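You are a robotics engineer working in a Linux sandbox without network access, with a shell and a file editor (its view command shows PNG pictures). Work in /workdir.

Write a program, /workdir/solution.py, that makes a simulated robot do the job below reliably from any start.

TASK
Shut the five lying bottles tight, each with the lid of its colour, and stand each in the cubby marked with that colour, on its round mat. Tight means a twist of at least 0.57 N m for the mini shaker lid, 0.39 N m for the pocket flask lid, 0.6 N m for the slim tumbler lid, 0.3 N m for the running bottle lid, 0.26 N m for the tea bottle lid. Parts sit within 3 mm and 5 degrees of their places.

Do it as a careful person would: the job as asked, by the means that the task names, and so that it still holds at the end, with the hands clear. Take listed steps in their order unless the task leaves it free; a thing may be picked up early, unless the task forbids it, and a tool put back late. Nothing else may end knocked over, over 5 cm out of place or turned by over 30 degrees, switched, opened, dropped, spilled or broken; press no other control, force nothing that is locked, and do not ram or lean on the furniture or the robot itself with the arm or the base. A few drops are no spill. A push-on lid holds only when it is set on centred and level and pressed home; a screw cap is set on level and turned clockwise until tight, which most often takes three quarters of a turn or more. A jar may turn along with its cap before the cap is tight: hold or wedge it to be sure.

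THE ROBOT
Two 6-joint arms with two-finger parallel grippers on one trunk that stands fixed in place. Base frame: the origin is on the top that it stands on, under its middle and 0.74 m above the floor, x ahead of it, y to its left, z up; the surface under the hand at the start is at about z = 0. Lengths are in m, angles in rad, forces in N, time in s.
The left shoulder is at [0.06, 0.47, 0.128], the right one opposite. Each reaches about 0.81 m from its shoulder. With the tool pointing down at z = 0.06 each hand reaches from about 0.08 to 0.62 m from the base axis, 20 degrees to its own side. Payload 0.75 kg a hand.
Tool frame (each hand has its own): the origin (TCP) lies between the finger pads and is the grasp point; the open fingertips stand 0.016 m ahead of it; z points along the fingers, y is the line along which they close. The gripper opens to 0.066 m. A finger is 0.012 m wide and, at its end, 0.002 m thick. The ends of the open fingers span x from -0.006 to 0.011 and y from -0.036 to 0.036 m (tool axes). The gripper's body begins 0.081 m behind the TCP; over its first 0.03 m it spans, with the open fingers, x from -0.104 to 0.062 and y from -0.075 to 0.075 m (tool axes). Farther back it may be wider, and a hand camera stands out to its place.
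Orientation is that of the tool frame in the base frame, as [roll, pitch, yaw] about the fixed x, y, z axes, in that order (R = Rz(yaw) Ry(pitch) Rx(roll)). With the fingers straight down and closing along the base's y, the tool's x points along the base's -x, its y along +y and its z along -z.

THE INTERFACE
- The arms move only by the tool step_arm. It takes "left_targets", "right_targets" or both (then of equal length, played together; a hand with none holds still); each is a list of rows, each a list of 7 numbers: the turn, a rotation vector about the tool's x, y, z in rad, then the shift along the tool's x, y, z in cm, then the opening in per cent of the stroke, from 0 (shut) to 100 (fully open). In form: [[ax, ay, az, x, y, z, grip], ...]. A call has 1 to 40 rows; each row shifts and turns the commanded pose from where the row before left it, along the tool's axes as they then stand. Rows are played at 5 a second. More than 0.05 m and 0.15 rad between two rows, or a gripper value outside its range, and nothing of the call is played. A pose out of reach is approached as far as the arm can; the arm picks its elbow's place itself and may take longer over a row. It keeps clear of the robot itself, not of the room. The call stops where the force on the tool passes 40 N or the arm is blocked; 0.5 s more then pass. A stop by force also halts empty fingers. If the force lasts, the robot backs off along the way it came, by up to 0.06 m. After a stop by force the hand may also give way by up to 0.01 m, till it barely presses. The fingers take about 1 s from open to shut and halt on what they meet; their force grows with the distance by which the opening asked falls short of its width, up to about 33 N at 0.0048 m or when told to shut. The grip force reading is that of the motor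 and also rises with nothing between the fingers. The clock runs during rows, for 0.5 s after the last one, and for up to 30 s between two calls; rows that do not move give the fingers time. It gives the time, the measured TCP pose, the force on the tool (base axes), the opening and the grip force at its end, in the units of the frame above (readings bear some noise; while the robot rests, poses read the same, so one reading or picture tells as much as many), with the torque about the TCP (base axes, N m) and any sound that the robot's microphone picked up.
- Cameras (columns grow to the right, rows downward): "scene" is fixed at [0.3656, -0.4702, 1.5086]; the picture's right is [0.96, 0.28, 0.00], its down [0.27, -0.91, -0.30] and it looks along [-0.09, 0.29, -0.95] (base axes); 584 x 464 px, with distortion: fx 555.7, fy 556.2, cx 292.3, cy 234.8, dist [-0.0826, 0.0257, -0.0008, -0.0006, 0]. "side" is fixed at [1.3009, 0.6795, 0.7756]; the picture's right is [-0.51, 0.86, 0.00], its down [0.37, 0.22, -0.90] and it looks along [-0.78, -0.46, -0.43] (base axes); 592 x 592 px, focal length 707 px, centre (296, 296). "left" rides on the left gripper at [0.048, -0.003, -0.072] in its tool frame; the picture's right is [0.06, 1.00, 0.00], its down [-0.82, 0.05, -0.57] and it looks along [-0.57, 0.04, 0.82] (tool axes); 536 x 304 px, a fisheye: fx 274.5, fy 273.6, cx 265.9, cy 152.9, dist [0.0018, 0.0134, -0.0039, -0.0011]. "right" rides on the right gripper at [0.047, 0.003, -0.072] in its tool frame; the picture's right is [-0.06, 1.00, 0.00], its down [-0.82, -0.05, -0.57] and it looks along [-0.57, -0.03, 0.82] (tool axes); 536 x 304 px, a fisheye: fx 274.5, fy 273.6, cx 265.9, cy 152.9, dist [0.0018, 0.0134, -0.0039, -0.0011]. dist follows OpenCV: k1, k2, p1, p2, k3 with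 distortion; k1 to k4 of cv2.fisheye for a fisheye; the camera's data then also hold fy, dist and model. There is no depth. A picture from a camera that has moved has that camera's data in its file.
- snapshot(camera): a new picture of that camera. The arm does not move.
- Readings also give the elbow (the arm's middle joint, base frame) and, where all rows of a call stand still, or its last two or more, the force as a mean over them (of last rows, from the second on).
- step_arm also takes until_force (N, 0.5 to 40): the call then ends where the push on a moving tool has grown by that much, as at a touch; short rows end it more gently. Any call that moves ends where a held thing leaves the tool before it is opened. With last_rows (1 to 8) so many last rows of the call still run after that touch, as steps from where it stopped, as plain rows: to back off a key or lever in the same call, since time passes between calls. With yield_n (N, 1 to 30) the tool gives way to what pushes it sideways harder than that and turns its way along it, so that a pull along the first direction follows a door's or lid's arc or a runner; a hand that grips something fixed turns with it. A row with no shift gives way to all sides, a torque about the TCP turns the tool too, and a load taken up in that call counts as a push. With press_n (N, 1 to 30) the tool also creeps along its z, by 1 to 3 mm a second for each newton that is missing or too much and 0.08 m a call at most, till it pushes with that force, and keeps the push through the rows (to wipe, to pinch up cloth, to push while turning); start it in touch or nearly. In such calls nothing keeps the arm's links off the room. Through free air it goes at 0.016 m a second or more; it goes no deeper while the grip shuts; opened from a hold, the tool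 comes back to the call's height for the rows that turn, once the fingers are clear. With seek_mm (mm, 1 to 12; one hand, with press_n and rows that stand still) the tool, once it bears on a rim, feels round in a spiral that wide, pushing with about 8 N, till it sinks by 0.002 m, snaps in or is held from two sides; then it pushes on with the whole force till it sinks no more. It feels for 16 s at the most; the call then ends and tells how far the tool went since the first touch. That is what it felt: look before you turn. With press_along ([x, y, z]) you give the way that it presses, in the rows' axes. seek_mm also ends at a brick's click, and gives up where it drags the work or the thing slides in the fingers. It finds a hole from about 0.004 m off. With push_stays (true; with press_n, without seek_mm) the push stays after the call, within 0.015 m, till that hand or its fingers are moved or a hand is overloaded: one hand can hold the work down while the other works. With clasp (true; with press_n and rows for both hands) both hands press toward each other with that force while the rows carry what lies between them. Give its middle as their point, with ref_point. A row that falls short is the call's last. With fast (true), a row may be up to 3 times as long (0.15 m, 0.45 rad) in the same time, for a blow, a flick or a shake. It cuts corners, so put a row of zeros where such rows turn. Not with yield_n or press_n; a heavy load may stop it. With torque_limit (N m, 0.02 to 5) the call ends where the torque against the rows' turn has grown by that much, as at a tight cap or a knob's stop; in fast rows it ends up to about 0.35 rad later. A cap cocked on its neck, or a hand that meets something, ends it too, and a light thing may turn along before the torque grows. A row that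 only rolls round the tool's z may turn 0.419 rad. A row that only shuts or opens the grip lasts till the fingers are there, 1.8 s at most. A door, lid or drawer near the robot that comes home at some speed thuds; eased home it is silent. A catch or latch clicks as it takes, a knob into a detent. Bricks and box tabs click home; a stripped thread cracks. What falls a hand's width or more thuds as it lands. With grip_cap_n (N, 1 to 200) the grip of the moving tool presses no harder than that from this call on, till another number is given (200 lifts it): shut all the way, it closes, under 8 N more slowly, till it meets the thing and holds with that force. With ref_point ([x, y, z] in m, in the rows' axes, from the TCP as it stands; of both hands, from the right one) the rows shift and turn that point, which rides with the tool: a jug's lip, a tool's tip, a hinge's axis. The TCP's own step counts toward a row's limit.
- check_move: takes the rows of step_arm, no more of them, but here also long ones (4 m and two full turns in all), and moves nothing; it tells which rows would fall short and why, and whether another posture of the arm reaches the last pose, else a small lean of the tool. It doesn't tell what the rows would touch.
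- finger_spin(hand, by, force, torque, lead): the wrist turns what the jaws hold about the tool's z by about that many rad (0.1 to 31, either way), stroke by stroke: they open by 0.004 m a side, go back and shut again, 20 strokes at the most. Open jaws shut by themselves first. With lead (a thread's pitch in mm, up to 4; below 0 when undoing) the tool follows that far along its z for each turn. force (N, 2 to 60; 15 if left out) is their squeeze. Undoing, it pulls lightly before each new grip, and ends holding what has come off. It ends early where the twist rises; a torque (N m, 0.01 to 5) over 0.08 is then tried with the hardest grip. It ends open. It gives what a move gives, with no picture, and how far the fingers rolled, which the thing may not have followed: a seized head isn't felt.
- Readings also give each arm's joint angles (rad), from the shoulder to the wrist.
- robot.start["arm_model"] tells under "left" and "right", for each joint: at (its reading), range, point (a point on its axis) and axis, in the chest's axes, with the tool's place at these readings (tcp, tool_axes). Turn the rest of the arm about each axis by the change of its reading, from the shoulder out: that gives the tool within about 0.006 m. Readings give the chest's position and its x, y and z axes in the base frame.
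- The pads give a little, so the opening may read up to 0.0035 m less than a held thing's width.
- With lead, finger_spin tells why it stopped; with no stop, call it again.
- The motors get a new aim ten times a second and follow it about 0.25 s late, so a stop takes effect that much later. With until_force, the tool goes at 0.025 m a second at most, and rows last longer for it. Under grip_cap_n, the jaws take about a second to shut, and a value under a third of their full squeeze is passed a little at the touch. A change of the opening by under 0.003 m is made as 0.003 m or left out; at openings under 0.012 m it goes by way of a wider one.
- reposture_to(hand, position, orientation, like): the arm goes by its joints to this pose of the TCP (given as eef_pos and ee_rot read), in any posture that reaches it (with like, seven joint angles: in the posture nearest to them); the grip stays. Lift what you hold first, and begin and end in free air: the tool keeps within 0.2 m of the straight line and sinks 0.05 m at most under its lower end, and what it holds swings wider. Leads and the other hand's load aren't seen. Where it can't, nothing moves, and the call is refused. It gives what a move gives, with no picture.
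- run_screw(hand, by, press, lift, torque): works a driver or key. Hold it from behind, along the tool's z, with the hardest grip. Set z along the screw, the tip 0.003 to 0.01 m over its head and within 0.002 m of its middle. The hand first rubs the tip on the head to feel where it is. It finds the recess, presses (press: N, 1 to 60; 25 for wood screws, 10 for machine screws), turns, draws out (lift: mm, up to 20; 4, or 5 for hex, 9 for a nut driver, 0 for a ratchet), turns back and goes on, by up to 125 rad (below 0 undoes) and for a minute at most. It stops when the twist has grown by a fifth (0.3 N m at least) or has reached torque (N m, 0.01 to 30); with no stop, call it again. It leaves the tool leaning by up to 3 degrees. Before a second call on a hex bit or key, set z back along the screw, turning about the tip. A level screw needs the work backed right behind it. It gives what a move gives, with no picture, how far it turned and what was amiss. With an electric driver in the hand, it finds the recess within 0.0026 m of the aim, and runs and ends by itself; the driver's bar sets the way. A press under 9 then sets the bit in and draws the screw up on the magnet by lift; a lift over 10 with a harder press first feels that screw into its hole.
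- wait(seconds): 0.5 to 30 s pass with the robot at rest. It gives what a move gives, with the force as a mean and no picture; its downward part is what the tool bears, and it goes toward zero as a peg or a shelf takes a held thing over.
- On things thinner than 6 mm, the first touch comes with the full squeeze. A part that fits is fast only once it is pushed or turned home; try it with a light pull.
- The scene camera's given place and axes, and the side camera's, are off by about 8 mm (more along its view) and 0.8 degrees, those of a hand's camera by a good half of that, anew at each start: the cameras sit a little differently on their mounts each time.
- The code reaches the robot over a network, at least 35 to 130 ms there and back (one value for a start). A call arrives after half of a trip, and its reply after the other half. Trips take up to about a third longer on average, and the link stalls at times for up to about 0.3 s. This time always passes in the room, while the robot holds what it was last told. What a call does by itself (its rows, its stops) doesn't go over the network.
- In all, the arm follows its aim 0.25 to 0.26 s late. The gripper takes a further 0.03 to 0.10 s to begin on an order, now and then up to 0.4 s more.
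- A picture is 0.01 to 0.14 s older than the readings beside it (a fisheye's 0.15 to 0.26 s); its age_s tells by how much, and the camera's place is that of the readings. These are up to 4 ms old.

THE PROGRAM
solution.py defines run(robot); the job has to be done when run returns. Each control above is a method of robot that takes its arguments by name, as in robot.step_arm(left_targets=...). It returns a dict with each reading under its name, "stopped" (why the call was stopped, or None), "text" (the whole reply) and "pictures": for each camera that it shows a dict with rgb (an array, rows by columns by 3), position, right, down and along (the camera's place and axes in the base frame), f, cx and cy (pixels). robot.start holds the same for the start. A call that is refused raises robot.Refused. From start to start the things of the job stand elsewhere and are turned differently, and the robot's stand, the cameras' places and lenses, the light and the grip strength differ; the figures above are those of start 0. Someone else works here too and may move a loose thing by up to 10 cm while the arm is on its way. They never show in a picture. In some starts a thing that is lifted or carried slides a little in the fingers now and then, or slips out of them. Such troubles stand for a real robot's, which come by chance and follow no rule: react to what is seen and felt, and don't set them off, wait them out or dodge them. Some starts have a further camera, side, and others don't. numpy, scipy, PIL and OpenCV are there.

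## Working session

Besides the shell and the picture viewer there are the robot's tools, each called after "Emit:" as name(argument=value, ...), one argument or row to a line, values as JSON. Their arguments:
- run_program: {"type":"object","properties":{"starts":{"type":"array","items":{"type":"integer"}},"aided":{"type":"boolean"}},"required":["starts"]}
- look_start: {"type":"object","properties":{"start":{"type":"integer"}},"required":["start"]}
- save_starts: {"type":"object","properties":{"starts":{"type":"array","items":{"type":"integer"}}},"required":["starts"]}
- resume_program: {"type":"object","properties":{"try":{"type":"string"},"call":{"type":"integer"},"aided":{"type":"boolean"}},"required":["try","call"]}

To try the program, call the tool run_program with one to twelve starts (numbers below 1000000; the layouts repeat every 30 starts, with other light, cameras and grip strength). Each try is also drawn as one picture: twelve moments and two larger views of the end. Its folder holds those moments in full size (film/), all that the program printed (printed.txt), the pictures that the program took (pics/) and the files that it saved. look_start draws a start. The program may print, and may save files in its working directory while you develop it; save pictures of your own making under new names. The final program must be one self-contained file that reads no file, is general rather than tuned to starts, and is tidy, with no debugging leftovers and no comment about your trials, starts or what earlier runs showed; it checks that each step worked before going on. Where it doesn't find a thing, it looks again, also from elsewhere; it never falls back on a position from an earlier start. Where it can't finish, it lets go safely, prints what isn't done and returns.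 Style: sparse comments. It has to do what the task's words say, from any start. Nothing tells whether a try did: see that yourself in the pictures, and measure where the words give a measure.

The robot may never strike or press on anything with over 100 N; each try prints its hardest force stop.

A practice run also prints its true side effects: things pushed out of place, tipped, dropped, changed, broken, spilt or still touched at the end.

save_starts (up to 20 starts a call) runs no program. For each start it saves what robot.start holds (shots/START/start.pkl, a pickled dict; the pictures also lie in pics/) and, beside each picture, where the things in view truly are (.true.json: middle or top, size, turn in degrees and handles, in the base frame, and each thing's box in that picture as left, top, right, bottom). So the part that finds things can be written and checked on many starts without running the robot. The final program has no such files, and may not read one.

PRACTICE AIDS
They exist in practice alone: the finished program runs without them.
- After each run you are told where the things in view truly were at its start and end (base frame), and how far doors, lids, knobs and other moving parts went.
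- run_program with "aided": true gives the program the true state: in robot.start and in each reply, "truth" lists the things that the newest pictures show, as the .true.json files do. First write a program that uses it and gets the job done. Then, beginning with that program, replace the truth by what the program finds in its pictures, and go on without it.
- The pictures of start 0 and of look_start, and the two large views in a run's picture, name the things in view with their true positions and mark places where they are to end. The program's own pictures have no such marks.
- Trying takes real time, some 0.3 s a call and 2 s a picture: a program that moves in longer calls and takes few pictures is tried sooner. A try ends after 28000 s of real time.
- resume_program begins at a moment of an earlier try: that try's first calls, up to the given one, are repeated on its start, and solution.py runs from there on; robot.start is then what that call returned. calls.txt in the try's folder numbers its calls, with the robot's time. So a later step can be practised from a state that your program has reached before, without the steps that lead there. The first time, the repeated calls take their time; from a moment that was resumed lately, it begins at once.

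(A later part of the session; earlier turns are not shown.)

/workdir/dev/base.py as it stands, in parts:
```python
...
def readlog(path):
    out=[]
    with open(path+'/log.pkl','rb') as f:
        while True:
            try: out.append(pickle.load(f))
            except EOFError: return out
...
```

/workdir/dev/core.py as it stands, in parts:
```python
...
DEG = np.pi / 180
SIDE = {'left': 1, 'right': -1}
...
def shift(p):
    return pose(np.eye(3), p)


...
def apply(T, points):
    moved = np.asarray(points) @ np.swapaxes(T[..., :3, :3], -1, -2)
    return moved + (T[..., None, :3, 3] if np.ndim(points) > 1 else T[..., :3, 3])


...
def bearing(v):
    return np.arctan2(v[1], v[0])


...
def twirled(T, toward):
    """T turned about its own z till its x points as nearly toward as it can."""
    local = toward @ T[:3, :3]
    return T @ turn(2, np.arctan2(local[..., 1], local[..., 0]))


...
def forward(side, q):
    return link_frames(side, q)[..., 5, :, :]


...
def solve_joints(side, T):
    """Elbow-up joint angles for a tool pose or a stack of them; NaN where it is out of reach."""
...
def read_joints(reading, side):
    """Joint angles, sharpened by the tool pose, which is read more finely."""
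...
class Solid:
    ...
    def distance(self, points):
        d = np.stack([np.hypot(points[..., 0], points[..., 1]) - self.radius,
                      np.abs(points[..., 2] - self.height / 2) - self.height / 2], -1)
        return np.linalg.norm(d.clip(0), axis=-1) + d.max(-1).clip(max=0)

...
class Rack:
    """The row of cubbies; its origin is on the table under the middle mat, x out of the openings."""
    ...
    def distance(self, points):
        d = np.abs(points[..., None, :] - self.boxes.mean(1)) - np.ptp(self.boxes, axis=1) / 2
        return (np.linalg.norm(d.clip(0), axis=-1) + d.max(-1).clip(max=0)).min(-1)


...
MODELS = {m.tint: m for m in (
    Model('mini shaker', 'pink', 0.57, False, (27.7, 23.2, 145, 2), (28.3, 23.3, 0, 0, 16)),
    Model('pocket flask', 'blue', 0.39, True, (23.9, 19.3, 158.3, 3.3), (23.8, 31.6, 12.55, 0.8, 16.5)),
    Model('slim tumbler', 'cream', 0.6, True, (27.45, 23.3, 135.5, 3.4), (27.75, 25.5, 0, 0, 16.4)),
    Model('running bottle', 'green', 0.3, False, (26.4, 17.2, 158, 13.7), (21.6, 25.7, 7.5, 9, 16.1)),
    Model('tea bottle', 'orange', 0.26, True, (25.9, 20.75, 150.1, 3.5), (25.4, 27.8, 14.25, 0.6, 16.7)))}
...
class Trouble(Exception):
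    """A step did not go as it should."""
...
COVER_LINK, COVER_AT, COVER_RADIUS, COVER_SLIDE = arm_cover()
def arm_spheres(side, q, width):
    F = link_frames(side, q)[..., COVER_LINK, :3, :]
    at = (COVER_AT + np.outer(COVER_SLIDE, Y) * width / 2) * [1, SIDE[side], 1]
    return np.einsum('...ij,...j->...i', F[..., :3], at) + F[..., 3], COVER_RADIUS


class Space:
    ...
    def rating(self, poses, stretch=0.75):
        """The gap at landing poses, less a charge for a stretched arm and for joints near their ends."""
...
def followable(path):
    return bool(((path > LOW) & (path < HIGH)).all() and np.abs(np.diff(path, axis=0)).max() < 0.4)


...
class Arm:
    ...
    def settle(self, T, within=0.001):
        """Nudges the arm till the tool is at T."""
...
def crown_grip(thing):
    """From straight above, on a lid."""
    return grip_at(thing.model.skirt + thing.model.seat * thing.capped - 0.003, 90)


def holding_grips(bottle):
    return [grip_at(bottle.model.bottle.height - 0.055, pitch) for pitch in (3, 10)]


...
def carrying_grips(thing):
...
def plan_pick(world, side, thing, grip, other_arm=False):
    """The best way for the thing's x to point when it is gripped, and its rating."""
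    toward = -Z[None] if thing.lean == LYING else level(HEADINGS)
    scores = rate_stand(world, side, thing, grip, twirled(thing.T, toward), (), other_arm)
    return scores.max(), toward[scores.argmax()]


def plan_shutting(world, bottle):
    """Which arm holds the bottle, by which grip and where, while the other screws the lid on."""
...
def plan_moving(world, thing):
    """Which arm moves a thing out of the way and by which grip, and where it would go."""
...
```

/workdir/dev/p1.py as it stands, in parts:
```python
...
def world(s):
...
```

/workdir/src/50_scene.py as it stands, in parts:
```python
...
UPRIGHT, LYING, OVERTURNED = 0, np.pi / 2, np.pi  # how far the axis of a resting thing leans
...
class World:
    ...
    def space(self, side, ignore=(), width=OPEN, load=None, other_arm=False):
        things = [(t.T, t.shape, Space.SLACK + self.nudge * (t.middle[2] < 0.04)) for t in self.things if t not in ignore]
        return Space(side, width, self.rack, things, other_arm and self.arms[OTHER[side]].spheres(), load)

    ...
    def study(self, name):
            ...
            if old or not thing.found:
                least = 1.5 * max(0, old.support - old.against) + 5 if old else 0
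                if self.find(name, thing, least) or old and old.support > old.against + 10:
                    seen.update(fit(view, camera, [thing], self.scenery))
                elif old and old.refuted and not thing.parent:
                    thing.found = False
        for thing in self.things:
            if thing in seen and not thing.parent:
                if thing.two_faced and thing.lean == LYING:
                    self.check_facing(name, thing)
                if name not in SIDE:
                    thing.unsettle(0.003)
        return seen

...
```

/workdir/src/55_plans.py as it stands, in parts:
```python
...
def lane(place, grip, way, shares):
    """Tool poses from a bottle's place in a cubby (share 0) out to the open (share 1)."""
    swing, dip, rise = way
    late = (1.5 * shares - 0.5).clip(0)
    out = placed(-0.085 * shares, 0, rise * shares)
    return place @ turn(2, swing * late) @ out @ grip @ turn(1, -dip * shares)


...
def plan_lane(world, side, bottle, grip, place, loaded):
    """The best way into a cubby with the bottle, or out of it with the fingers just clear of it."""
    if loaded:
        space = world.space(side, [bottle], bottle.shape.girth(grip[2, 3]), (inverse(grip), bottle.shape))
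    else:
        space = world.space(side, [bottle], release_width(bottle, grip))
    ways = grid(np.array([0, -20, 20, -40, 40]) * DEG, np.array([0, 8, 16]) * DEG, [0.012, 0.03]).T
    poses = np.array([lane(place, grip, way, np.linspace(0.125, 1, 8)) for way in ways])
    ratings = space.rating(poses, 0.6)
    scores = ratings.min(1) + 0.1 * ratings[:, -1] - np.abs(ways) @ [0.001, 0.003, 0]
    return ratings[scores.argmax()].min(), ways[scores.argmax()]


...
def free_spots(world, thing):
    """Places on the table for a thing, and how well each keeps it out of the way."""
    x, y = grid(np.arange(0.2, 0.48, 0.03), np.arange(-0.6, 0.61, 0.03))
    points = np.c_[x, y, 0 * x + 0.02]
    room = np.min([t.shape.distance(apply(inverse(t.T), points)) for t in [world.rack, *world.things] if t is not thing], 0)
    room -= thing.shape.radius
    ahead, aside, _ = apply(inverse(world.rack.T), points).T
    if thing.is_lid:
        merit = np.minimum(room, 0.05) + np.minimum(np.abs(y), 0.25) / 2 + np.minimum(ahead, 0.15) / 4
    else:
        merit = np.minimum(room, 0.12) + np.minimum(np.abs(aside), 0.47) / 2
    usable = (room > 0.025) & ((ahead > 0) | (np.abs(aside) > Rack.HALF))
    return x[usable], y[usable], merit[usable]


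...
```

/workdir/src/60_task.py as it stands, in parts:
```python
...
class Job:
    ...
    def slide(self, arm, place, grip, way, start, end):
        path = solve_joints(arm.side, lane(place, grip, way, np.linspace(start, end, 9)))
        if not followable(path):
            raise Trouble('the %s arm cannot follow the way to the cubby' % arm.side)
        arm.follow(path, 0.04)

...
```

```bash
cd /workdir; cat src/20_vision.py
```

```text
# ---------------------------------------------------------------- pictures

# hue and its half range in degrees, least and most chroma, least and most brightness against the table
TINTS = {
    'blue': (241, 25, 0.28, 9, 0.08, 1.1),
    'green': (170, 19, 0.2, 9, 0.06, 9),
    'orange': (52, 16, 0.58, 9, 0.12, 9),
    'pink': (-2, 24, 0.16, 9, 0.08, 9),
    'cream': (78, 24, 0.075, 0.27, 0.36, 9),
    'wood': (61, 22, 0.2, 0.62, 0.05, 0.85),
}


def band(x, low, high, soft):
    return np.clip(np.minimum(x - low, high - x) / soft + 0.5, 0, 1)


def colourfulness(rgb):
    """Hue and chroma as one complex number."""
    log = np.log(np.maximum(rgb, 0) + 0.03)
    return log[..., 0] - log[..., 1] + 1j * ((log[..., 0] + log[..., 1]) / 2 - log[..., 2])


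def likeness(rgb, tint, faded=False):
    """How much white-balanced colours look like a tint, from 0 to 1; sheen fades a colour."""
    colour = colourfulness(rgb)
    chroma, bright = np.abs(colour), rgb.max(-1)
    if tint == 'black':
        return band(bright, -1, 0.36, 0.1) * band(chroma * (bright + 0.03), -1, 0.042, 0.02)
    if tint == 'grey':
        return band(bright, 0.5, 9, 0.1) * band(chroma, -1, 0.06, 0.03)
    hue, spread, c0, c1, v0, v1 = TINTS[tint]
    off = (np.angle(colour) / DEG - hue + 180) % 360 - 180
    c0 = max(c0 / 2, 0.075) if faded else c0
    least = np.maximum(c0, 0.8 - 0.65 * bright) if tint == 'orange' else c0  # wood in the shade comes near it
    return band(off, -spread, spread, 10) * band(chroma, least, c1, min(c0 / 2, 0.15)) * band(bright, v0, v1, v0 / 2)


class View:
    """A picture with its lens; points are given in the camera's frame."""

    def __init__(self, picture, white=None):
        self.rgb, self.f = picture['rgb'], picture['f']
        self.K = np.array([[self.f, 0, picture['cx']], [0, picture.get('fy', self.f), picture['cy']], [0, 0, 1]])
        self.dist = np.array(picture.get('dist', np.zeros(5)), float)
        self.fisheye = picture.get('model') == 'fisheye'
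        u, _, v = np.linalg.svd(np.array([picture['right'], picture['down'], picture['along']]).T)
        self.stated = pose(u @ v, picture['position'])
        self.white = self.table_grey() if white is None else white
        self.image = (self.rgb / self.white).astype(np.float32)

    def table_grey(self):
        spots = np.mgrid[0.28:0.46:0.01, -0.5:0.5:0.01, 0:1].reshape(3, -1).T
        px = self.project(apply(inverse(self.stated), spots))
        px = px[self.inside(px)].round().astype(int)
        colours = self.rgb[px[:, 1], px[:, 0]].astype(float)
        least = colours.min(1)
        return np.median(colours[least > 0.6 * np.percentile(least, 80)], 0)

    def inside(self, px):
        return ((px >= 1) & (px <= np.array(self.rgb.shape[1::-1]) - 2)).all(-1)

    def project(self, points):
        k, xy, z = self.dist, points[..., :2], points[..., 2:]
        if self.fisheye:
            theta = np.arctan2(np.linalg.norm(xy, axis=-1, keepdims=True), z)
            xy = unit(xy) * np.where(theta < 1.5, theta * np.polyval([*k[3::-1], 1], theta ** 2), 9)
        else:
            xy = np.clip(xy / np.maximum(z, 1e-3), -2, 2)
            r2 = (xy ** 2).sum(-1, keepdims=True)
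            xy = xy * (np.polyval([k[4], k[1], k[0], 1], r2) + 2 * (xy @ k[[3, 2]])[..., None]) + r2 * k[[3, 2]]
        return xy * np.diag(self.K)[:2] + self.K[:2, 2]

    def rays(self, px):
        lens = cv2.fisheye if self.fisheye else cv2
        xy = lens.undistortPoints(np.asarray(px, float).reshape(-1, 1, 2), self.K, self.dist)[:, 0]
        return unit(np.c_[xy, np.ones(len(xy))])

    def across(self, points, normals, offsets):
        """Colours at pixel offsets along the normals of points, and whether they lie in the picture."""
        px = self.project(unit(points)[:, None] + np.asarray(offsets)[:, None] / self.f * normals[:, None])
        px = px.astype(np.float32)
        return cv2.remap(self.image, px[..., 0], px[..., 1], cv2.INTER_LINEAR), self.inside(px)

    def edges(self, points, normals, tint, shady, reach, rim=0.0):
        """How many pixels the border of a tint lies outside each point, and how sure that is.
        Black beyond it is taken for a finger in the way, unless the background there is shady.
        Seen at a glancing angle, a rim that many pixels wide may mirror the room and show no tint."""
        offsets = np.arange(-reach - 3 - rim, reach + 3.1, 0.5)
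        colours, seen = self.across(points, normals, offsets)
        count = len(offsets) - 12

        def mean(first, last):
            return sum(colours[:, k:k + count] for k in range(first, last)) / (last - first)

        inner, outer = mean(0, 4), mean(9, 13)
        sure = tinted = likeness(inner, tint, tint != 'wood')
        if tint != 'black':
            sure = sure * band(np.abs(colourfulness(outer) / (colourfulness(inner) + 1e-6) - 1), 0.35, np.inf, 0.2)
        if rim > 1:
            behind = maximum_filter1d(tinted, 2 * int(rim) + 1, origin=int(rim), mode='nearest')
            sure = np.maximum(sure, behind * band(np.abs(np.log((inner + 0.03) / (outer + 0.03))).max(-1), 0.2, 9, 0.1))
        sure = sure * (1 - likeness(outer, tint)) * (seen[:, :count] & seen[:, 12:] & (offsets[6:-6] >= -reach))
        step = inner - outer
        # against the table, shadows blur the step in brightness, so lean on the step in colour
        shade = {'black': 0, 'cream': 0.85}.get(tint, 0.5) * (outer.mean(-1, keepdims=True) > 0.45)
        contrast = step - shade * step.mean(-1, keepdims=True)
        full = np.maximum((step * contrast).sum(-1), 1e-4)
        sharp = ((mean(4, 6) - mean(7, 9)) * contrast).sum(-1) / full
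        score = sure * sharp.clip(0, 1) * np.linalg.norm(contrast, axis=-1) ** 0.5
        i = np.arange(len(points))
        j = np.argmax(score * np.exp(-0.7 * (offsets[6:-6] / reach) ** 2), 1)
        near = colours[i[:, None], j[:, None] + np.arange(3, 10)] - outer[i, j, None]
        covered = ((near * contrast[i, j, None]).sum(-1) / full[i, j, None]).clip(-0.15, 1.15)
        sure = sure[i, j] * (sharp[i, j] > 0.3)
        if tint != 'black':
            sure = sure * np.where(shady, 1, 1 - likeness(outer[i, j], 'black'))
        return offsets[j + 6] + (covered.sum(1) - 3.5) / 2, sure


# ---------------------------------------------------------------- shapes
# outline(eye, f) lists (tint, points, outward normals) of the colour borders seen from eye

def outward(points, tangents, away, eye):
    normals = unit(np.cross(tangents, points - eye))
    return normals * np.sign((normals * away).sum(1))[:, None]


class Solid:
    """A body of revolution about z. Profile rows: radius, height, 1 if coloured up to the next row."""

    def __init__(self, tint, profile):
        self.tint, self.profile = tint, np.array(profile, float)
        self.radius, self.height = self.profile[:, :2].max(0)
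        self.middle = Z * self.height / 2
        wide = self.profile[:-1, 2] * np.diff(self.profile[:, 1]) > 0.011
        self.painted = np.array([self.profile[:-1][wide, 1].min(), self.profile[1:][wide, 1].max()])

    def end_for_end(self, T):
        """The pose that has the coloured part in the same place, but the other way round."""
        return T @ shift(Z * (self.painted.sum() + 0.003)) @ turn(1, np.pi)

    def hit(self, eye, rays):
        """For each ray: whether it first meets a coloured face, and how far off it meets any."""
        depth, coloured = np.full(len(rays), np.inf), np.zeros(len(rays))
        for (r0, h0, colour), (r1, h1, _) in zip(self.profile, self.profile[1:]):
            with np.errstate(all='ignore'):
                if h0 == h1:
                    t = (h0 - eye[2]) / rays[:, 2]
                    r = np.linalg.norm(eye[:2] + t[:, None] * rays[:, :2], axis=1)
                    meets = [(t, (r - r0) * (r - r1) <= 0)]
                else:
                    k = (r1 - r0) / (h1 - h0)
                    r = r0 + k * (eye[2] - h0)
                    a = (rays ** 2) @ [1, 1, -k * k]
                    b = rays @ [eye[0], eye[1], -r * k]
                    root = np.sqrt(b * b - a * (eye[:2] @ eye[:2] - r * r))
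                    meets = [(t, np.abs(eye[2] + t * rays[:, 2] - (h0 + h1) / 2) <= abs(h1 - h0) / 2)
                             for t in ((-b - root) / a, (-b + root) / a)]
                for t, on_face in meets:
                    first = on_face & (t > 0) & (t < depth)
                    depth[first], coloured[first] = t[first], colour
        return coloured, depth

    def depth(self, eye, rays):
        near = np.linalg.norm(np.cross(self.middle - eye, rays), axis=1) < np.hypot(self.radius, self.height / 2)
        depth = np.full(len(rays), np.inf)
        if near.any():
            depth[near] = self.hit(eye, rays[near])[1]
        return depth

    def blends(self, eye, rays, tint):
        """Which rays meet something of this tint, against which no border of that tint would show."""
        return np.isfinite(self.depth(eye, rays)) if tint == self.tint else False

    def girth(self, height):
        return 2 * np.interp(height, self.profile[1:-1, 1], self.profile[1:-1, 0])

    def filling(self):
        """Points well inside the coloured part."""
        low, high = self.painted + [0.004, -0.004]
        h, a = grid(np.linspace(low, high, 2 + int((high - low) / 0.02)), np.arange(8) * np.pi / 4)
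        r = 0.375 * self.girth(h)
        return np.c_[r * np.cos(a), r * np.sin(a), h]

    def outline(self, eye, f):
        step = 5 * np.linalg.norm(eye - self.middle) / f
        points, tangents = [], []
        for (r0, h0, colour), (r1, h1, _) in zip(self.profile, self.profile[1:]):
            if r0 > 0:
                a = np.linspace(0, 2 * np.pi, int(np.clip(2 * np.pi * r0 / step, 24, 90)), endpoint=False) + 0.01
                points.append(np.c_[r0 * np.cos(a), r0 * np.sin(a), h0 + 0 * a])
                tangents.append(np.c_[-np.sin(a), np.cos(a), 0 * a])
            if h0 == h1 or not colour:
                continue
            graze = (r0 + (r1 - r0) / (h1 - h0) * (eye[2] - h0)) / max(np.hypot(*eye[:2]), 1e-9)
            if abs(graze) < 1:
                count = int(np.clip(abs(h1 - h0) / step, 1, 40))
                for a in np.arctan2(eye[1], eye[0]) + np.array([1, -1]) * np.arccos(graze):
                    radial = np.array([np.cos(a), np.sin(a), 0])
                    run = (r1 - r0) * radial + (h1 - h0) * Z
                    points.append(r0 * radial + h0 * Z + (np.arange(count)[:, None] + 0.5) / count * run)
                    tangents.append(np.tile(run, (count, 1)))
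        points = np.vstack(points)
        rays = unit(points - eye)
        normals = unit(np.cross(np.vstack(tangents), rays))
        probes = np.vstack([rays + px / f * normals for px in (-2.5, -0.01, 0.01, 2.5)])
        a, b, c, d = self.hit(eye, probes)[0].reshape(4, -1)
        border = (a == b) & (b != c) & (c == d)
        return [(self.tint, points[border], (normals * (b - c)[:, None])[border])]

    def distance(self, points):
        d = np.stack([np.hypot(points[..., 0], points[..., 1]) - self.radius,
                      np.abs(points[..., 2] - self.height / 2) - self.height / 2], -1)
        return np.linalg.norm(d.clip(0), axis=-1) + d.max(-1).clip(max=0)

    def spheres(self):
        r = min(self.radius, self.height / 2)
        core = [(0, 0, h, r) for h in np.linspace(r, self.height - r, int(self.height / r))]
        rims = [((self.radius - 0.005) * np.cos(a), (self.radius - 0.005) * np.sin(a), h, 0.005)
                for a in np.arange(8) * np.pi / 4 for h in (0.005, self.height - 0.005)]
        return np.array(core + rims)


class Fingers:
    """The straight edges of the two fingers in the tool's frame."""
    CORNERS = np.array([[8.7, 0.2, 17.3], [-1.1, -0.2, 16.3], [-25.7, 6.7, -50], [18.7, 24.6, -35]]) / 1000
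    middle = np.zeros(3)

    def __init__(self, width):
        self.width = width

    def outline(self, eye, f):
        found = []
        for mirror in (1, -1):
            P = (self.CORNERS + Y * self.width / 2) * [1, mirror, 1]
            for i, j, count in ((0, 1, 8), (1, 2, 20), (0, 3, 20)):
                points = np.linspace(P[i], P[j], count + 5)[2:-3]
                found.append((points, outward(points, P[j] - P[i], points - P.mean(0), eye)))
        return [('black', *map(np.vstack, zip(*found)))]


class Balls:
    """Spheres round an arm, as something that hides things."""
    T, tint = np.eye(4), 'black'

    def __init__(self, centres, radii):
        self.centres, self.radii, self.shape = centres, radii, self

    def depth(self, eye, rays):
        along = rays @ (self.centres - eye).T
        beyond = ((self.centres - eye) ** 2).sum(1) - self.radii ** 2
        with np.errstate(invalid='ignore'):
            t = along - np.sqrt(along ** 2 - beyond)
        return np.where(t > 0.02, t, np.inf).min(1)

    def blends(self, eye, rays, tint):
        return False


class Rack:
    """The row of cubbies; its origin is on the table under the middle mat, x out of the openings."""
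    PITCH, MAT, FLOOR, TOP, BOARD = 0.128, 0.038, 0.012, 0.2335, 0.012
    BACK, FRONT, LIP, HALF = -0.0565, 0.0353, 0.048, 0.326
    TAG_HALF, TAG_DEPTH = 0.035, 0.0327
    middle, tint = np.zeros(3), 'wood'

    def __init__(self, order):
        self.order = order
        walls = [((self.BACK, y - self.BOARD / 2, 0), (self.FRONT, y + self.BOARD / 2, self.TOP))
                 for y in (np.arange(6) - 2.5) * self.PITCH]
        self.boxes = np.array(walls + [
            ((self.BACK, -self.HALF, 0), (self.LIP, self.HALF, self.FLOOR)),
            ((self.BACK, -self.HALF, self.TOP - self.BOARD), (self.FRONT, self.HALF, self.TOP)),
            ((self.BACK, -self.HALF, 0), (self.BACK + self.BOARD, self.HALF, self.TOP))])

    def mat(self, tint):
        return np.array([0, (self.order.index(tint) - 2) * self.PITCH, self.FLOOR])

    def floor(self, points):
        x, y = points[..., 0], points[..., 1]
        return self.FLOOR * ((self.BACK < x) & (x < self.LIP) & (np.abs(y) < self.HALF))

    def depth(self, eye, rays):
        with np.errstate(all='ignore'):
            t = (self.boxes - eye) / rays[:, None, None]
        enter, leave = t.min(2).max(-1), t.max(2).min(-1)
        return np.where((enter < leave) & (enter > 0), enter, np.inf).min(1)

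    def blends(self, eye, rays, tint):
        if tint not in self.order:
            return False
        mat = self.mat(tint)
        floor = eye + rays * (mat[2] - eye[2]) / np.minimum(rays[:, 2:], -1e-6)
        return np.linalg.norm(floor - mat, axis=1) < self.MAT + 0.004

    def outline(self, eye, f):
        found = []
        a = np.arange(40) * np.pi / 20
        ring = np.c_[np.cos(a), np.sin(a), 0 * a]
        k = np.linspace(-0.8, 0.8, 6)
        tag = np.r_[np.c_[0 * k - 1, k, 0 * k], np.c_[k, 0 * k + 1, 0 * k], np.c_[k, 0 * k - 1, 0 * k]]
        for tint in self.order:
            points = self.mat(tint) + self.MAT * ring
            free = np.all([self.depth(eye, unit(p - eye)) > np.linalg.norm(p - eye, axis=1) - 0.003
                           for p in (points, points + 0.005 * ring)], 0)
            found.append((tint, points[free], outward(points, np.cross(Z, ring), ring, eye)[free]))
            if eye[2] > self.TOP + 0.05:
                centre = [self.FRONT - self.TAG_DEPTH / 2, self.mat(tint)[1], self.TOP]
                points, away = centre + tag * [self.TAG_DEPTH / 2, self.TAG_HALF, 0], np.trunc(tag)
                found.append((tint, points, outward(points, np.cross(Z, away), away, eye)))
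        lines = [((x, -self.HALF, z), (x, self.HALF, z), 40) for x, z in (
            (self.LIP, 0), (self.LIP, self.FLOOR), (self.BACK, 0), (self.BACK, self.TOP), (self.FRONT, self.TOP))]
        for y in (-self.HALF, self.HALF):
            lines += [((self.BACK, y, z), (self.FRONT, y, z), 8) for z in (0, self.TOP)]
            lines += [((x, y, 0), (x, y, self.TOP), 8) for x in (self.BACK, self.FRONT)]
        points = np.vstack([np.linspace(p, q, n + 2)[1:-1] for p, q, n in lines])
        rays = unit(points - eye)
        normals = unit(np.cross(np.vstack([np.tile(np.subtract(q, p), (n, 1)) for p, q, n in lines]), rays))
        b, c = (np.isfinite(self.depth(eye, rays + px / f * normals)) for px in (-0.4, 0.4))
        return found + [('wood', points[b != c], (normals * (1.0 * b - c)[:, None])[b != c])]

    def distance(self, points):
        d = np.abs(points[..., None, :] - self.boxes.mean(1)) - np.ptp(self.boxes, axis=1) / 2
        return (np.linalg.norm(d.clip(0), axis=-1) + d.max(-1).clip(max=0)).min(-1)


class Model:
    """Sizes of one bottle and its lid, given in mm, and the twist that shuts it."""
    NECK, FOOT, BEVEL = 0.0206, 0.0078, 0.001
    lead, travel = 0.004 / (2 * np.pi), 0.006  # how far the lid sinks in a radian, and in all

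    def __init__(self, name, tint, twist, steel, bottle, lid):
        self.name, self.tint, self.twist, self.steel = name, tint, twist, steel
        r, neck, length, slope = np.array(bottle) / 1000
        lid_r, self.skirt, boss_r, boss_h, cover = np.array(lid) / 1000
        self.neck, self.seat = neck, length - cover
        bare = 0 if steel else 1
        foot = [(0, 0, 0), (r, 0, 0), (r, self.FOOT, 1)] if steel else [(0, 0, 1), (r, 0, 1)]
        body = foot + [(r, length - self.NECK - slope, 1), (neck, length - self.NECK, bare)]
        boss = [(boss_r, self.skirt, bare), (boss_r, self.skirt + boss_h, bare)] if boss_r else []
        lid = [(lid_r, 0, 1), (lid_r, self.skirt - self.BEVEL, 1), (lid_r - self.BEVEL, self.skirt, 1),
               *boss, (0, self.skirt + boss_h, 1)]
        self.bottle = Solid(tint, body + [(neck, length, bare), (0, length, bare)])
        self.lid = Solid(tint, [(0, 0, 1)] + lid)
        self.shut = Solid(tint, body + [(neck, self.seat, 1)] + [(a, h + self.seat, c) for a, h, c in lid])


# bottle: radius, neck radius, length, shoulder height
# lid: radius, height, radius and height of the boss on its top, depth of the neck in it when shut
MODELS = {m.tint: m for m in (
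    Model('mini shaker', 'pink', 0.57, False, (27.7, 23.2, 145, 2), (28.3, 23.3, 0, 0, 16)),
    Model('pocket flask', 'blue', 0.39, True, (23.9, 19.3, 158.3, 3.3), (23.8, 31.6, 12.55, 0.8, 16.5)),
    Model('slim tumbler', 'cream', 0.6, True, (27.45, 23.3, 135.5, 3.4), (27.75, 25.5, 0, 0, 16.4)),
    Model('running bottle', 'green', 0.3, False, (26.4, 17.2, 158, 13.7), (21.6, 25.7, 7.5, 9, 16.1)),
    Model('tea bottle', 'orange', 0.26, True, (25.9, 20.75, 150.1, 3.5), (25.4, 27.8, 14.25, 0.6, 16.7)))}
```

```bash
cd /workdir; cat dev/o4.py; cat dev/sim.py; cat dev/g.sh; cat dev/tl2.py; cat dev/build.py
```

```text
from sim import *
import core,sys
j,f,p=make(1); w=j.world
for t in w.wanted: t.found=False
def why(space,T):
    q=solve_joints(space.side,T)[None]
    c,r=arm_spheres(space.side,q,space.width); c=c[0]
    d=space.rack[1].distance(apply(space.rack[0],c))-r
    out=[]
    for nm,m in (('up',COVER_LINK==1),('fore',(COVER_LINK>1)&(COVER_LINK<5)),('hand',(COVER_LINK==5)&(COVER_SLIDE==0)),('fing',COVER_SLIDE!=0)):
        out.append('%s %.1f'%(nm,d[m].min()*1000))
    return ' '.join(out)+' q3 %.2f q5 %.2f'%(q[0,2],q[0,4])
for x0,y0 in ((.2135,0),(.2135,.05),(.1635,0),(.1635,.05)):
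  w.rack.put(shift([x0,y0,0]),np.zeros(6))
  for tint in w.rack.shape.order:
    b=w.bottles[tint]; b.shape=b.model.shut
    b.rest_at(cubby(w,b,0),.001); t0=time.time()
    sc,plan=plan_shelving(w,b); b.found=False
    if not plan: print(x0,y0,tint,'none'); continue
    _,side,grip,h=plan; pl=cubby(w,b,h)
    space=w.space(side,[b],core.release_width(b,grip),(inverse(grip),b.shape))
    l0,l1=plan_lane(w,side,b,grip,pl,False),plan_lane(w,side,b,grip,shift(Z*HOVER)@pl,True)
    print(x0,y0,tint[:2],'sc %.1f'%(sc*1000-5),side[0],'pitch %.1f h %.1f z %.0f'%(-np.arcsin(grip[2,2])/DEG,h/DEG,1000*(grip[2,3]-b.model.seat)),'lanes %.1f %.1f'%(l0[0]*1000,l1[0]*1000),(l0[1]/[DEG,DEG,.001]).round(),(l1[1]/[DEG,DEG,.001]).round(),why(space,pl@grip),'%.1fs'%(time.time()-t0))
"""kinematic dry run: perfect arms, no vision"""
import core
from core import *
import pickle,json,time,sys,glob
from aid import truth_frame
from p1 import world
class Fake:
    class Refused(Exception): pass
    def __init__(s,start): s.start=start; s.r={k:v for k,v in start.items() if k!='pictures'}; s.cmd={h:read_pose(start,h) for h in SIDE}; s.n=0; s.turn=0; s.low=1
    def step_arm(s,**kw):
        h='left' if 'left_targets' in kw else 'right'; rows=kw[h+'_targets']; assert 1<=len(rows)<=40,len(rows); r=dict(s.r); r['stopped']=None; s.n+=1; a=s.job.arms[h]
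        for row in rows:
            assert np.linalg.norm(row[3:6])<=5 and (np.linalg.norm(row[:3])<=.15 or abs(row[2])<.419 and not any(row[:2]+row[3:6])),row
            s.cmd[h]=s.cmd[h]@pose(rotation(row[:3]),np.array(row[3:6])/100); r['clock']+=.2
            if 'torque_limit' in kw:
                s.turn+=row[2]
                if s.turn>9: r['stopped']='torque'; s.turn*=kw['torque_limit']<.2; break
        T=s.cmd[h]
        if a.load and a.load.lean==UPRIGHT:
            z=(T@a.load.local)[2,3]; fl=.012*(a.load.T[0,3]<s.job.world.rack.T[0,3]+.05 and abs(a.load.T[1,3])<.35)
            T=s.cmd[h]=shift(Z*max(0,fl-z))@T
        r['clock']+=.5; r[h+'_eef_pos']=T[:3,3]; r[h+'_ee_rot']=Rotation.from_matrix(T[:3,:3]).as_euler('xyz'); r[h+'_joint angles']=np.insert(solve_joints(h,T),2,0)
        g=rows[-1][6]*.00066; r[h+'_ft_torque']=[0,0,1.2 if len(rows)==3 else .17]
        if g==0:
            t=min(s.job.world.things,key=lambda t:t.shape.distance(apply(inverse(t.T),T[:3,3]))); g=t.shape.girth(min(apply(inverse(t.T),T[:3,3])[2],t.model.seat+t.model.skirt-.003)) if not a.load else r[h+'_width']
        r[h+'_width']=g; s.r=r; return r
core.yielding=lambda side,q:(np.full(6,1e-9),np.zeros(6)); Linkage.PLAY=np.zeros(6)
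out=[]
def say(*a):
    if a[0] in('STEP','Setback:'): out.append(' '.join(map(str,a[1:4 if a[0]=='STEP' else 9])).replace('running bottle','G').replace('mini shaker','P').replace('pocket flask','B').replace('slim tumbler','C').replace('tea bottle','O').replace(' left','<').replace(' right','>').replace(' lid','l'))
_next=Job.next_step
def next_step(j):
    step,plan=_next(j); say('STEP',step.__name__,plan[0].name,plan[1]+'!'*bool(j.world.nudge)); return step,plan
Job.next_step=next_step
core.print=say
def make(s):
    w0=world(s); w0.study('scene'); p=w0.rack.T[:2,3]; p=[min((.1635,.2135),key=lambda v:abs(v-p[0])),min((0,.05),key=lambda v:abs(v-p[1]))]
    f=Fake(w0.robot.start); j=Job(f); f.job=j; w=j.world; w.belief.x[:]=0; w.rack.shape=w0.rack.shape; w.rack.put(shift([*p,0]),np.zeros(6))
    w1=world(s)
    for t,u in zip(w.wanted,w1.wanted): t.rest_at(u.T,.001)
    w.look=lambda n:{}; w.snapshot=w.study=lambda n:{}; w.find=lambda *a:False
    return j,f,p
if __name__=='__main__':
  for s in map(int,sys.argv[1].split(',')):
    t0=time.time(); out.clear(); j,f,p=make(s); Job.PATIENCE=2; core.Job=lambda r:j
    try: core.run(f)
    except Exception as e:
        import traceback; traceback.print_exc()
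    print(s,p,'OK' if all(b.shelved for b in j.bottles.values()) else 'FAIL','calls',f.n,'t %.0f cpu %.0f'%(f.r['clock'],time.time()-t0),', '.join(out),flush=True)
#!/bin/bash
# g.sh RUN from to [width]
awk -v a=$2 -v b=$3 '($1 ~ /^[0-9]+$/ && $1>=a && $1<=b)' /workdir/runs/$1/debug.txt | cut -c1-${4:-170}
import sys; from base import *
from core import read_pose,bearing,DEG
np.set_printoptions(precision=1,suppress=True,linewidth=200)
for run in sys.argv[1].split(','):
  print(run); S=sys.argv[2]; H='left' if S=='right' else 'right'; prev=None; k=0
  for n,name,kw,r in readlog('/workdir/runs/'+run):
    if name=='step_arm':
        if kw.get('torque_limit',0)>.2:
            for q,tag in ((prev,'  from'),(r,'   to ')):
                A,B=read_pose(q,S),read_pose(q,H)
                print(tag,'S',A[:3,3]*1000,'tilt',A[:2,2]/DEG,'F',np.round(q[S+'_contact_force']).astype(int),'w%.1f'%(q[S+'_width']*1000),'| H',B[:3,3]*1000,'yaw %.1f'%(bearing(B[:3,2])/DEG),'F',np.round(q[H+'_contact_force']).astype(int),'Tz %.2f w%.1f g%.1f'%(q[H+'_ft_torque'][2],q[H+'_width']*1000,q[H+'_gripper_force']),'STOP'*bool(q['stopped']))
        prev=r
import glob,sys
src=''.join(open(f).read() for f in sorted(glob.glob('/workdir/src/*.py'))).rstrip()+'\n'
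open('/workdir/dev/core.py','w').write(src)
if len(sys.argv)>1 and sys.argv[1]=='final': open('/workdir/solution.py','w').write(src)
```

```bash
cd /workdir; python3 - <<'E'
import re
def sub(f,a,b):
    s=open(f).read(); assert s.count(a)==1,(f,a,s.count(a)); open(f,'w').write(s.replace(a,b))
sub('src/55_plans.py',"""    ratings = space.rating(poses, 0.6)
    scores = ratings.min(1) + 0.1 * ratings[:, -1] - np.abs(ways) @ [0.001, 0.003, 0]
""","""    ratings, lagging = (space.rating(shift(Z * high) @ poses, 0.6) for high in (0, 0.008))
    scores = np.minimum(ratings, lagging + 0.001).min(1) + 0.1 * ratings[:, -1] - np.abs(ways) @ [0.001, 0.003, 0]
""")
sub('src/55_plans.py',"""    usable = (room > 0.025) & ((ahead > 0) | (np.abs(aside) > Rack.HALF))
""","""    on_table = (ahead < 0.265) & (np.abs(aside) < 0.595)
    usable = on_table & (room > 0.025) & ((ahead > 0) | (np.abs(aside) > Rack.HALF))
""")
sub('src/60_task.py',"""        path = solve_joints(arm.side, lane(place, grip, way, np.linspace(start, end, 9)))
        if not followable(path):
            raise Trouble('the %s arm cannot follow the way to the cubby' % arm.side)
""","""        poses = lane(place, grip, way, np.linspace(start, end, 9))
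        path = solve_joints(arm.side, poses)
        if not followable(path):
            raise Trouble('the %s arm cannot follow the way to the cubby' % arm.side)
        if end < start:
            arm.settle(poses[0], 0.002)
""")
sub('src/50_scene.py',"""                if thing.two_faced and thing.lean == LYING:
""","""                if thing.two_faced and thing.lean == LYING and (name in SIDE or thing.facing < 0.1):
""")
E
python3 dev/build.py; cd dev; OMP_NUM_THREADS=1 python3 o4.py
```

```text
0.2135 0 bl sc 2.1 r pitch 20.0 h -3.0 z 10 lanes 4.8 2.8 [ 0. 16. 12.] [-20.   0.  12.] up 112.2 fore 67.2 hand 14.7 fing 4.3 q3 1.83 q5 2.06 0.2s
0.2135 0 gr sc 5.8 r pitch 17.5 h -3.0 z 8 lanes 7.9 7.4 [-20.   0.  12.] [-20.   0.  12.] up 68.9 fore 49.9 hand 17.6 fing 6.5 q3 1.45 q5 2.06 0.2s
0.2135 0 or sc -0.7 l pitch 20.0 h 7.5 z 13 lanes -0.4 2.6 [20. 16. 30.] [20. 16. 12.] up 7.9 fore 8.1 hand 13.9 fing -0.4 q3 0.87 q5 1.99 1.4s
0.2135 0 pi sc 1.7 l pitch 27.5 h 0.0 z 16 lanes 2.0 4.9 [20.  0. 30.] [20.  0. 12.] up 75.2 fore 59.7 hand 4.5 fing 1.7 q3 1.43 q5 1.99 0.2s
0.2135 0 cr sc 2.2 l pitch 22.5 h 0.0 z 16 lanes 4.1 6.6 [20.  0. 12.] [20.  0. 12.] up 108.7 fore 62.2 hand 11.0 fing 2.2 q3 1.82 q5 2.02 0.2s
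0.2135 0.05 bl sc 2.9 r pitch 17.5 h -3.0 z 10 lanes 5.4 4.5 [ 0. 16. 12.] [-20.   0.  12.] up 131.5 fore 62.0 hand 17.6 fing 4.4 q3 1.70 q5 2.07 0.2s
0.2135 0.05 gr sc 5.8 r pitch 17.5 h -3.0 z 8 lanes 7.4 7.1 [-20.   0.  12.] [-20.   0.  12.] up 59.0 fore 37.8 hand 17.6 fing 6.5 q3 1.23 q5 2.06 0.2s
0.2135 0.05 or sc 2.1 l pitch 22.5 h 3.0 z 13 lanes 2.8 3.6 [20. 16. 30.] [20. 16. 12.] up 8.1 fore 33.9 hand 11.0 fing 2.8 q3 1.10 q5 2.03 0.5s
0.2135 0.05 pi sc 1.7 l pitch 25.0 h 0.0 z 16 lanes 2.6 5.4 [20.  0. 30.] [20.  0. 12.] up 52.6 fore 63.0 hand 7.7 fing 1.7 q3 1.60 q5 2.01 0.2s
0.2135 0.05 cr sc 2.2 l pitch 25.0 h 0.0 z 17 lanes 3.1 5.9 [20.  0. 12.] [20.  0. 12.] up 81.2 fore 67.0 hand 7.5 fing 2.2 q3 1.93 q5 2.01 0.2s
0.1635 0 bl sc 5.6 r pitch 15.0 h 0.0 z 9 lanes 9.9 10.6 [-20.   0.  12.] [-20.   0.  12.] up 101.5 fore 73.8 hand 20.8 fing 6.2 q3 1.98 q5 2.04 0.2s
0.1635 0 gr sc 8.8 r pitch 10.0 h 0.0 z 11 lanes 12.7 11.4 [-20.   0.  12.] [-20.   0.  12.] up 64.2 fore 58.0 hand 26.7 fing 8.8 q3 1.59 q5 2.06 0.2s
0.1635 0 or sc 4.6 l pitch 20.0 h 0.0 z 13 lanes 5.1 5.4 [20. 16. 30.] [20. 16. 12.] up 9.4 fore 21.8 hand 14.4 fing 4.6 q3 0.94 q5 2.01 0.4s
0.1635 0 pi sc 2.4 l pitch 10.0 h 0.0 z 10 lanes 7.4 9.8 [20.  0. 30.] [20.  0. 30.] up 61.1 fore 53.4 hand 27.3 fing 2.4 q3 1.60 q5 2.04 0.2s
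0.1635 0 cr sc 2.9 l pitch 10.0 h 0.0 z 11 lanes 7.8 10.0 [20.  0. 12.] [20.  8. 12.] up 93.5 fore 65.7 hand 29.8 fing 2.9 q3 2.00 q5 2.04 0.2s
0.1635 0.05 bl sc 5.7 r pitch 12.5 h 0.0 z 9 lanes 10.5 12.5 [-20.   0.  12.] [-20.   0.  12.] up 136.5 fore 70.5 hand 23.8 fing 6.3 q3 1.85 q5 2.05 0.2s
0.1635 0.05 gr sc 8.8 r pitch 10.0 h 0.0 z 11 lanes 12.8 11.8 [-20.   0.  12.] [-20.   0.  12.] up 67.2 fore 47.2 hand 26.7 fing 8.8 q3 1.38 q5 2.06 0.2s
0.1635 0.05 or sc 2.1 l pitch 22.5 h 3.0 z 13 lanes 2.8 2.3 [20. 16. 30.] [20.  8. 12.] up 3.3 fore 54.2 hand 11.0 fing 2.8 q3 1.30 q5 1.91 0.3s
0.1635 0.05 pi sc 2.4 l pitch 10.0 h 0.0 z 10 lanes 7.4 9.7 [20.  0. 12.] [20.  0. 12.] up 29.6 fore 60.4 hand 27.3 fing 2.4 q3 1.77 q5 2.04 0.2s
0.1635 0.05 cr sc 2.9 l pitch 10.0 h 0.0 z 11 lanes 7.8 9.8 [20.  0. 12.] [ 0. 16. 12.] up 53.7 fore 68.5 hand 29.8 fing 2.9 q3 2.10 q5 2.05 0.2s
```

```bash
cd /workdir; grep -n -E "STEP|Setback|event" runs/022_start15/debug.txt | cut -c1-220; ls runs/022_start15/w_*; ls runs/022_start24/w_*;  grep -n -E "STEP|Setback|event" runs/022_start24/debug.txt | cut -c1-220
```

```text
11:18 STEP shut bl l 46.7 
86:107 STEP shelve blS r 211.2 
135:153 STEP shut pi r 280.7 
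204:234 STEP shelve piS l 433.9 
247:274 STEP shut or r 491.0 
321:359 STEP shelve orS r 653.4 
356:395 STEP shut cr r 712.1 
429:483 STEP shelve crS l 873.5 
471:523 STEP shut gr l 932.5 
482:534   event None stopped in row 3 (right hand): the arm was blocked (upper arm on something outside); the commanded pose is now the measured one
483:534 Setback: the right arm was stopped: stopped in row 3 (right hand): the arm was blocked (upper arm on something outside); the commanded pose is now the measured one
513:553 STEP shut gr l 992.4 
524:563   event None stopped in row 4 (right hand): the arm was blocked (upper arm on something outside); the commanded pose is now the measured one
525:563 Setback: the right arm was stopped: stopped in row 4 (right hand): the arm was blocked (upper arm on something outside); the commanded pose is now the measured one
555:582 STEP shut gr l 1046.3 
565:591   event None stopped in row 4 (right hand): the arm was blocked (upper arm on something outside); the commanded pose is now the measured one
566:591 Setback: the right arm was stopped: stopped in row 4 (right hand): the arm was blocked (upper arm on something outside); the commanded pose is now the measured one
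runs/022_start15/w_017.pkl
runs/022_start15/w_059.pkl
runs/022_start15/w_070.pkl
runs/022_start15/w_106.pkl
runs/022_start15/w_152.pkl
runs/022_start15/w_192.pkl
runs/022_start15/w_206.pkl
runs/022_start15/w_233.pkl
runs/022_start15/w_273.pkl
runs/022_start15/w_318.pkl
runs/022_start15/w_328.pkl
runs/022_start15/w_358.pkl
runs/022_start15/w_394.pkl
runs/022_start15/w_432.pkl
runs/022_start15/w_449.pkl
runs/022_start15/w_482.pkl
runs/022_start15/w_522.pkl
runs/022_start15/w_552.pkl
runs/022_start15/w_581.pkl
runs/022_start24/w_017.pkl
runs/022_start24/w_058.pkl
runs/022_start24/w_067.pkl
runs/022_start24/w_092.pkl
runs/022_start24/w_130.pkl
runs/022_start24/w_172.pkl
runs/022_start24/w_187.pkl
runs/022_start24/w_223.pkl
runs/022_start24/w_261.pkl
runs/022_start24/w_303.pkl
runs/022_start24/w_321.pkl
runs/022_start24/w_382.pkl
runs/022_start24/w_404.pkl
runs/022_start24/w_427.pkl
runs/022_start24/w_447.pkl
11:18 STEP shut bl l 46.2 
75:93 STEP shelve blS r 187.1 
113:131 STEP shut or r 250.6 
194:224 STEP shelve orS l 426.8 
232:262 STEP shut cr r 483.9 
290:321   event None stopped in row 2 (left hand): it sank and bears again, or is held from two sides; the commanded pose is now the measured one
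309:358 Setback: the left hand did not get hold of the slim tumbler
339:383 STEP move gr l 710.3 nudge
364:405 STEP move pi r 746.7 nudge
389:428 Setback: nothing more is in sight and within reach
395:    step,plan=_next(j); say('STEP',step.__name__,short(plan[0]),plan[1][0],j.world.reading['clock'],'nudge'*bool(j.world.nudge)); return step,plan
418:448 Setback: nothing more is in sight and within reach
424:    step,plan=_next(j); say('STEP',step.__name__,short(plan[0]),plan[1][0],j.world.reading['clock'],'nudge'*bool(j.world.nudge)); return step,plan
```

```bash
cd /workdir; sh dev/g.sh 022_start15 522 536 200; cat > dev/ld.py <<'E'
import sys,pickle,time
import core
from core import *
np.set_printoptions(precision=2,suppress=True,linewidth=200)
def load(run,n):
    job=pickle.load(open('/workdir/runs/%s/w_%03d.pkl'%(run,n),'rb'))
    for t in [*job.world.bottles.values(),*job.world.lids.values()]:
        m=MODELS[t.model.tint]; t.shape=m.lid if t.shape is t.model.lid else m.shut if t.shape is t.model.shut else m.bottle; t.model=m
    job.world.look=lambda n:{}
    return job
def show(w):
    print('rack',w.rack.T[:3,3]*1000,bearing(w.rack.T[:3,0])/DEG)
    for t in w.wanted: print(t.name,t.found,(t.middle*1000).round(),'lean %.0f'%(t.lean/DEG),'yaw %.0f'%(bearing(t.T[:3,2])/DEG),'cap'*t.capped,'tight'*t.tight,'shelved'*t.shelved,t.moves,t.setbacks)
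def why(space,T):
    q=solve_joints(space.side,T)[None]
    c,r=arm_spheres(space.side,q,space.width); c=c[0]
    d=space.rack[1].distance(apply(space.rack[0],c))-r
    out=[]
    for nm,m in (('up',COVER_LINK==1),('fore',(COVER_LINK>1)&(COVER_LINK<5)),('hand',(COVER_LINK==5)&(COVER_SLIDE==0)),('fing',COVER_SLIDE!=0)):
        out.append('%s %.1f'%(nm,d[m].min()*1000))
    return ' '.join(out)+' q3 %.2f q5 %.2f'%(q[0,2],q[0,4])
E
cd dev; cat > t1.py <<'E'
from ld import *
from base import readlog
j=load('022_start15',522); w=j.world; show(w)
l=w.lids['green']; sc,tw=plan_pick(w,'right',l,crown_grip(l)); print(sc,tw)
T=twirled(l.T,tw)@crown_grip(l); sp=w.space('right',[l]); print(why(sp,T)); print(why(sp,T@shift(-Z*.045)))
j2=load('022_start15',552); w2=j2.world; a=w2.arms['right']; print(w2.rack.T[:3,3]*1000,a.linkage.error/DEG)
for n,name,kw,r in readlog('/workdir/runs/022_start15'):
    if n in (533,534,562,563,590,591):
        q=read_joints(r,'right')+a.linkage.error; T=forward('right',q); print(n,T[:3,3]*1000,why(w2.space('right'),T),r['right_contact_force'])
E
OMP_NUM_THREADS=1 python3 t1.py
```

```text
522   off crS  [0.9 0.1]
522 > next_step
523 look scene d0.2 gr:10/1(11,-5,-1) grL:27/0(-5,-6,0) 
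523 STEP shut gr l 932.5 
524 > pick right grL
526 look right d0.6 grL:64/0(-2,-6,0) 
527   glide r [ 2.8  2.1  4.1  0.7 -0.4 -0.4] q3 0.73
528 look right d0.3 grL:67/5(-2,-6,0) 
529   glide r [ 2.1 -0.7  1.4 -0.  -0.3 -0.3] q3 0.75
530   glide r [ 1.4 -1.  -1.2 -0.1 -0.1 -0.3] q3 0.76
531   glide r [-0.2 -0.1 -1.7  0.1  0.2  0.3] q3 0.76
532   glide r [ 0.7 -0.6  6.8  0.3 -0.4  0.4] q3 0.83
533 look right d0.7 grL:68/0(-2,-6,0) 
533 > close_on right grL
534   event None stopped in row 3 (right hand): the arm was blocked (upper arm on something outside); the commanded pose is now the measured one
534 Setback: the right arm was stopped: stopped in row 3 (right hand): the arm was blocked (upper arm on something outside); the commanded pose is now the measured one
534 Traceback (most recent call last):
534 > let_go
534 > free_hand left
535   glide l [ 1.2 -0.  -5.  -0.2  1.  -0. ] q3 1.70
535 > free_hand right
536   glide r [ 1.6 -0.1  2.8  0.4 -0.5 -0.1] q3 1.11Traceback (most recent call last):
  File "/workdir/dev/t1.py", line 3, in <module>
    j=load('022_start15',522); w=j.world; show(w)
  File "/workdir/dev/ld.py", line 6, in load
    job=pickle.load(open('/workdir/runs/%s/w_%03d.pkl'%(run,n),'rb'))
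AttributeError: Can't get attribute 'Refused' on <module '__main__' from '/workdir/dev/t1.py'>
```

```bash
cd /workdir; sh dev/g.sh 022_start24 262 384 200 | grep -v glide | tail -70; cd dev; cat > t2.py <<'E'
from ld import *
j=load('022_start24',382); w=j.world; show(w)
b=w.bottles['cream']
for side in SIDE:
    for g in holding_grips(b)+carrying_grips(b):
        print(side,'h %.0f pitch %.0f top %d'%(g[2,3]*1000,-np.arcsin(g[2,2])/DEG,g[2,0]>0),'%.1f'%(1000*plan_pick(w,side,b,g)[0]))
print(plan_shutting(w,b)[0],plan_moving(w,b)[0])
E
OMP_NUM_THREADS=1 python3 t2.py
```

```text
262 look scene d1.4 pi:48/0(1,-1,-0) cr:43/0(-0,0,0) gr:50/0(-4,-1,-1) piL:13/1(-2,-0,-0) crL:19/0(-3,-1,0) grL:29/0(-4,-0,0) 
262 STEP shut cr r 483.9 
262 > pick left crL
264 look left d0.8 piL:28/0(-3,-0,-0) crL:75/1(-3,0,0) 
266 look left d0.3 piL:23/0(-3,-1,-0) crL:83/0(-3,-0,0) 
269 look left d0.5 piL:15/0(-3,-1,-0) crL:54/1(-3,-0,0) 
269 > close_on left crL
274 look left d0.3 piL:22/0(-3,-1,-0) crL*:77/5(-3,-1,0) 
275 > pick right cr
277 look right d0.3 cr:83/0(-0,-0,0) piL:11/0(-3,-1,-0) 
279 look right d0.2 cr:85/0(0,-0,0) piL:8/0(-3,-0,-0) 
282 look right d0.5 cr:74/1(0,0,0) 
282 > close_on right cr
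290 look right d0.0 cr*:70/0(-0,-0,0) 
290 > stand right
292 look right d2.3 cr*:46/5(-2,1,-2|2d) 
295 > release right
297 look right d1.3 rack:42/0 cr:54/3(-4,0,-0) 
297 > close_on right cr
303 > set_on left cr crL
305 look left d0.8 cr*:31/0(-4,-0,0) gr:18/0(-7,-2,-1) crL*:59/2(-4,0,-1) grL:10/0(-3,-0,0) 
307 look left d0.4 cr*:47/0(-3,-0,1) gr:8/0(-7,-2,-1) crL*:51/4(-3,-0,-1) grL:19/0(-3,-0,0) 
313 look left d0.2 cr*:28/0(-3,-0,1) gr:8/0(-7,-2,-1) crL*:53/3(-2,-0,-1) grL:19/0(-4,-0,0) 
321   event None stopped in row 2 (left hand): it sank and bears again, or is held from two sides; the commanded pose is now the measured one
321   seek
321 > screw left crS
327   roll 3.14 of 3.14 {'torque_limit': 0.15}  tw 0.17 hw 51.6 turned 0.0 
332   roll 3.14 of 3.14 {'torque_limit': 0.15}  tw 0.15 hw 51.6 turned 3.1 
336   roll 2.79 of 3.14 {'torque_limit': 0.15} STOP tw -0.66 hw 51.6 turned 6.3 
343   roll 0.28 of 0.30 {'torque_limit': 0.75}  tw 0.56 hw 50.0 turned 9.1 
349   roll 0.28 of 0.30 {'torque_limit': 0.672}  tw 0.61 hw 48.4 turned 9.1 
354   roll 0.28 of 0.30 {'torque_limit': 0.648}  tw 0.62 hw 47.0 turned 9.1 
358 Setback: the left hand did not get hold of the slim tumbler
358 Traceback (most recent call last):
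358 > let_go
358 > free_hand left
360 > free_hand right
361 > release right
367 > survey
368 look scene d1.1 pi:48/0(1,-1,-0) crS:40/0(-2,0,-0) gr:50/0(-4,-2,-1) piL:19/1(-3,0,-0) grL:25/4(-4,-0,0) 
370 look left d0.1 rack:8/0 gr:63/0(-5,-2,-1) 
372 look left d0.4 crS:62/1(-3,-1,-0) gr:49/0(-5,-2,-1) piL:11/3(-3,-0,-0) grL:14/0(-3,-1,0) 
374 look left d0.2 rack:161/0 pi:32/0(2,-0,-0) crS:22/0(-3,0,-0) gr:8/0(-5,-1,-1) 
377 look right d0.7 pi:56/0(2,-2,-0) piL:8/0(-3,0,-0) 
379 look right d0.6 pi:47/0(1,-1,-0) crS:47/0(-3,0,-0) piL:14/0(-3,-0,-0) grL:18/0(-3,-0,0) 
381 look right d1.0 rack:159/1 crS:22/0(-3,-1,-0) gr:35/0(-5,-1,-1) 
382 > next_step
383 look scene d0.7 pi:48/0(1,-1,-0) crS:40/0(-2,-0,-0) gr:50/0(-4,-2,-1) piL:19/0(-3,-0,-0) grL:27/2(-4,-0,0) 
383 STEP move gr l 710.3 nudge
383 > pick left grTraceback (most recent call last):
  File "/workdir/dev/t2.py", line 2, in <module>
    j=load('022_start24',382); w=j.world; show(w)
  File "/workdir/dev/ld.py", line 6, in load
    job=pickle.load(open('/workdir/runs/%s/w_%03d.pkl'%(run,n),'rb'))
AttributeError: Can't get attribute 'Refused' on <module '__main__' from '/workdir/dev/t2.py'>
```

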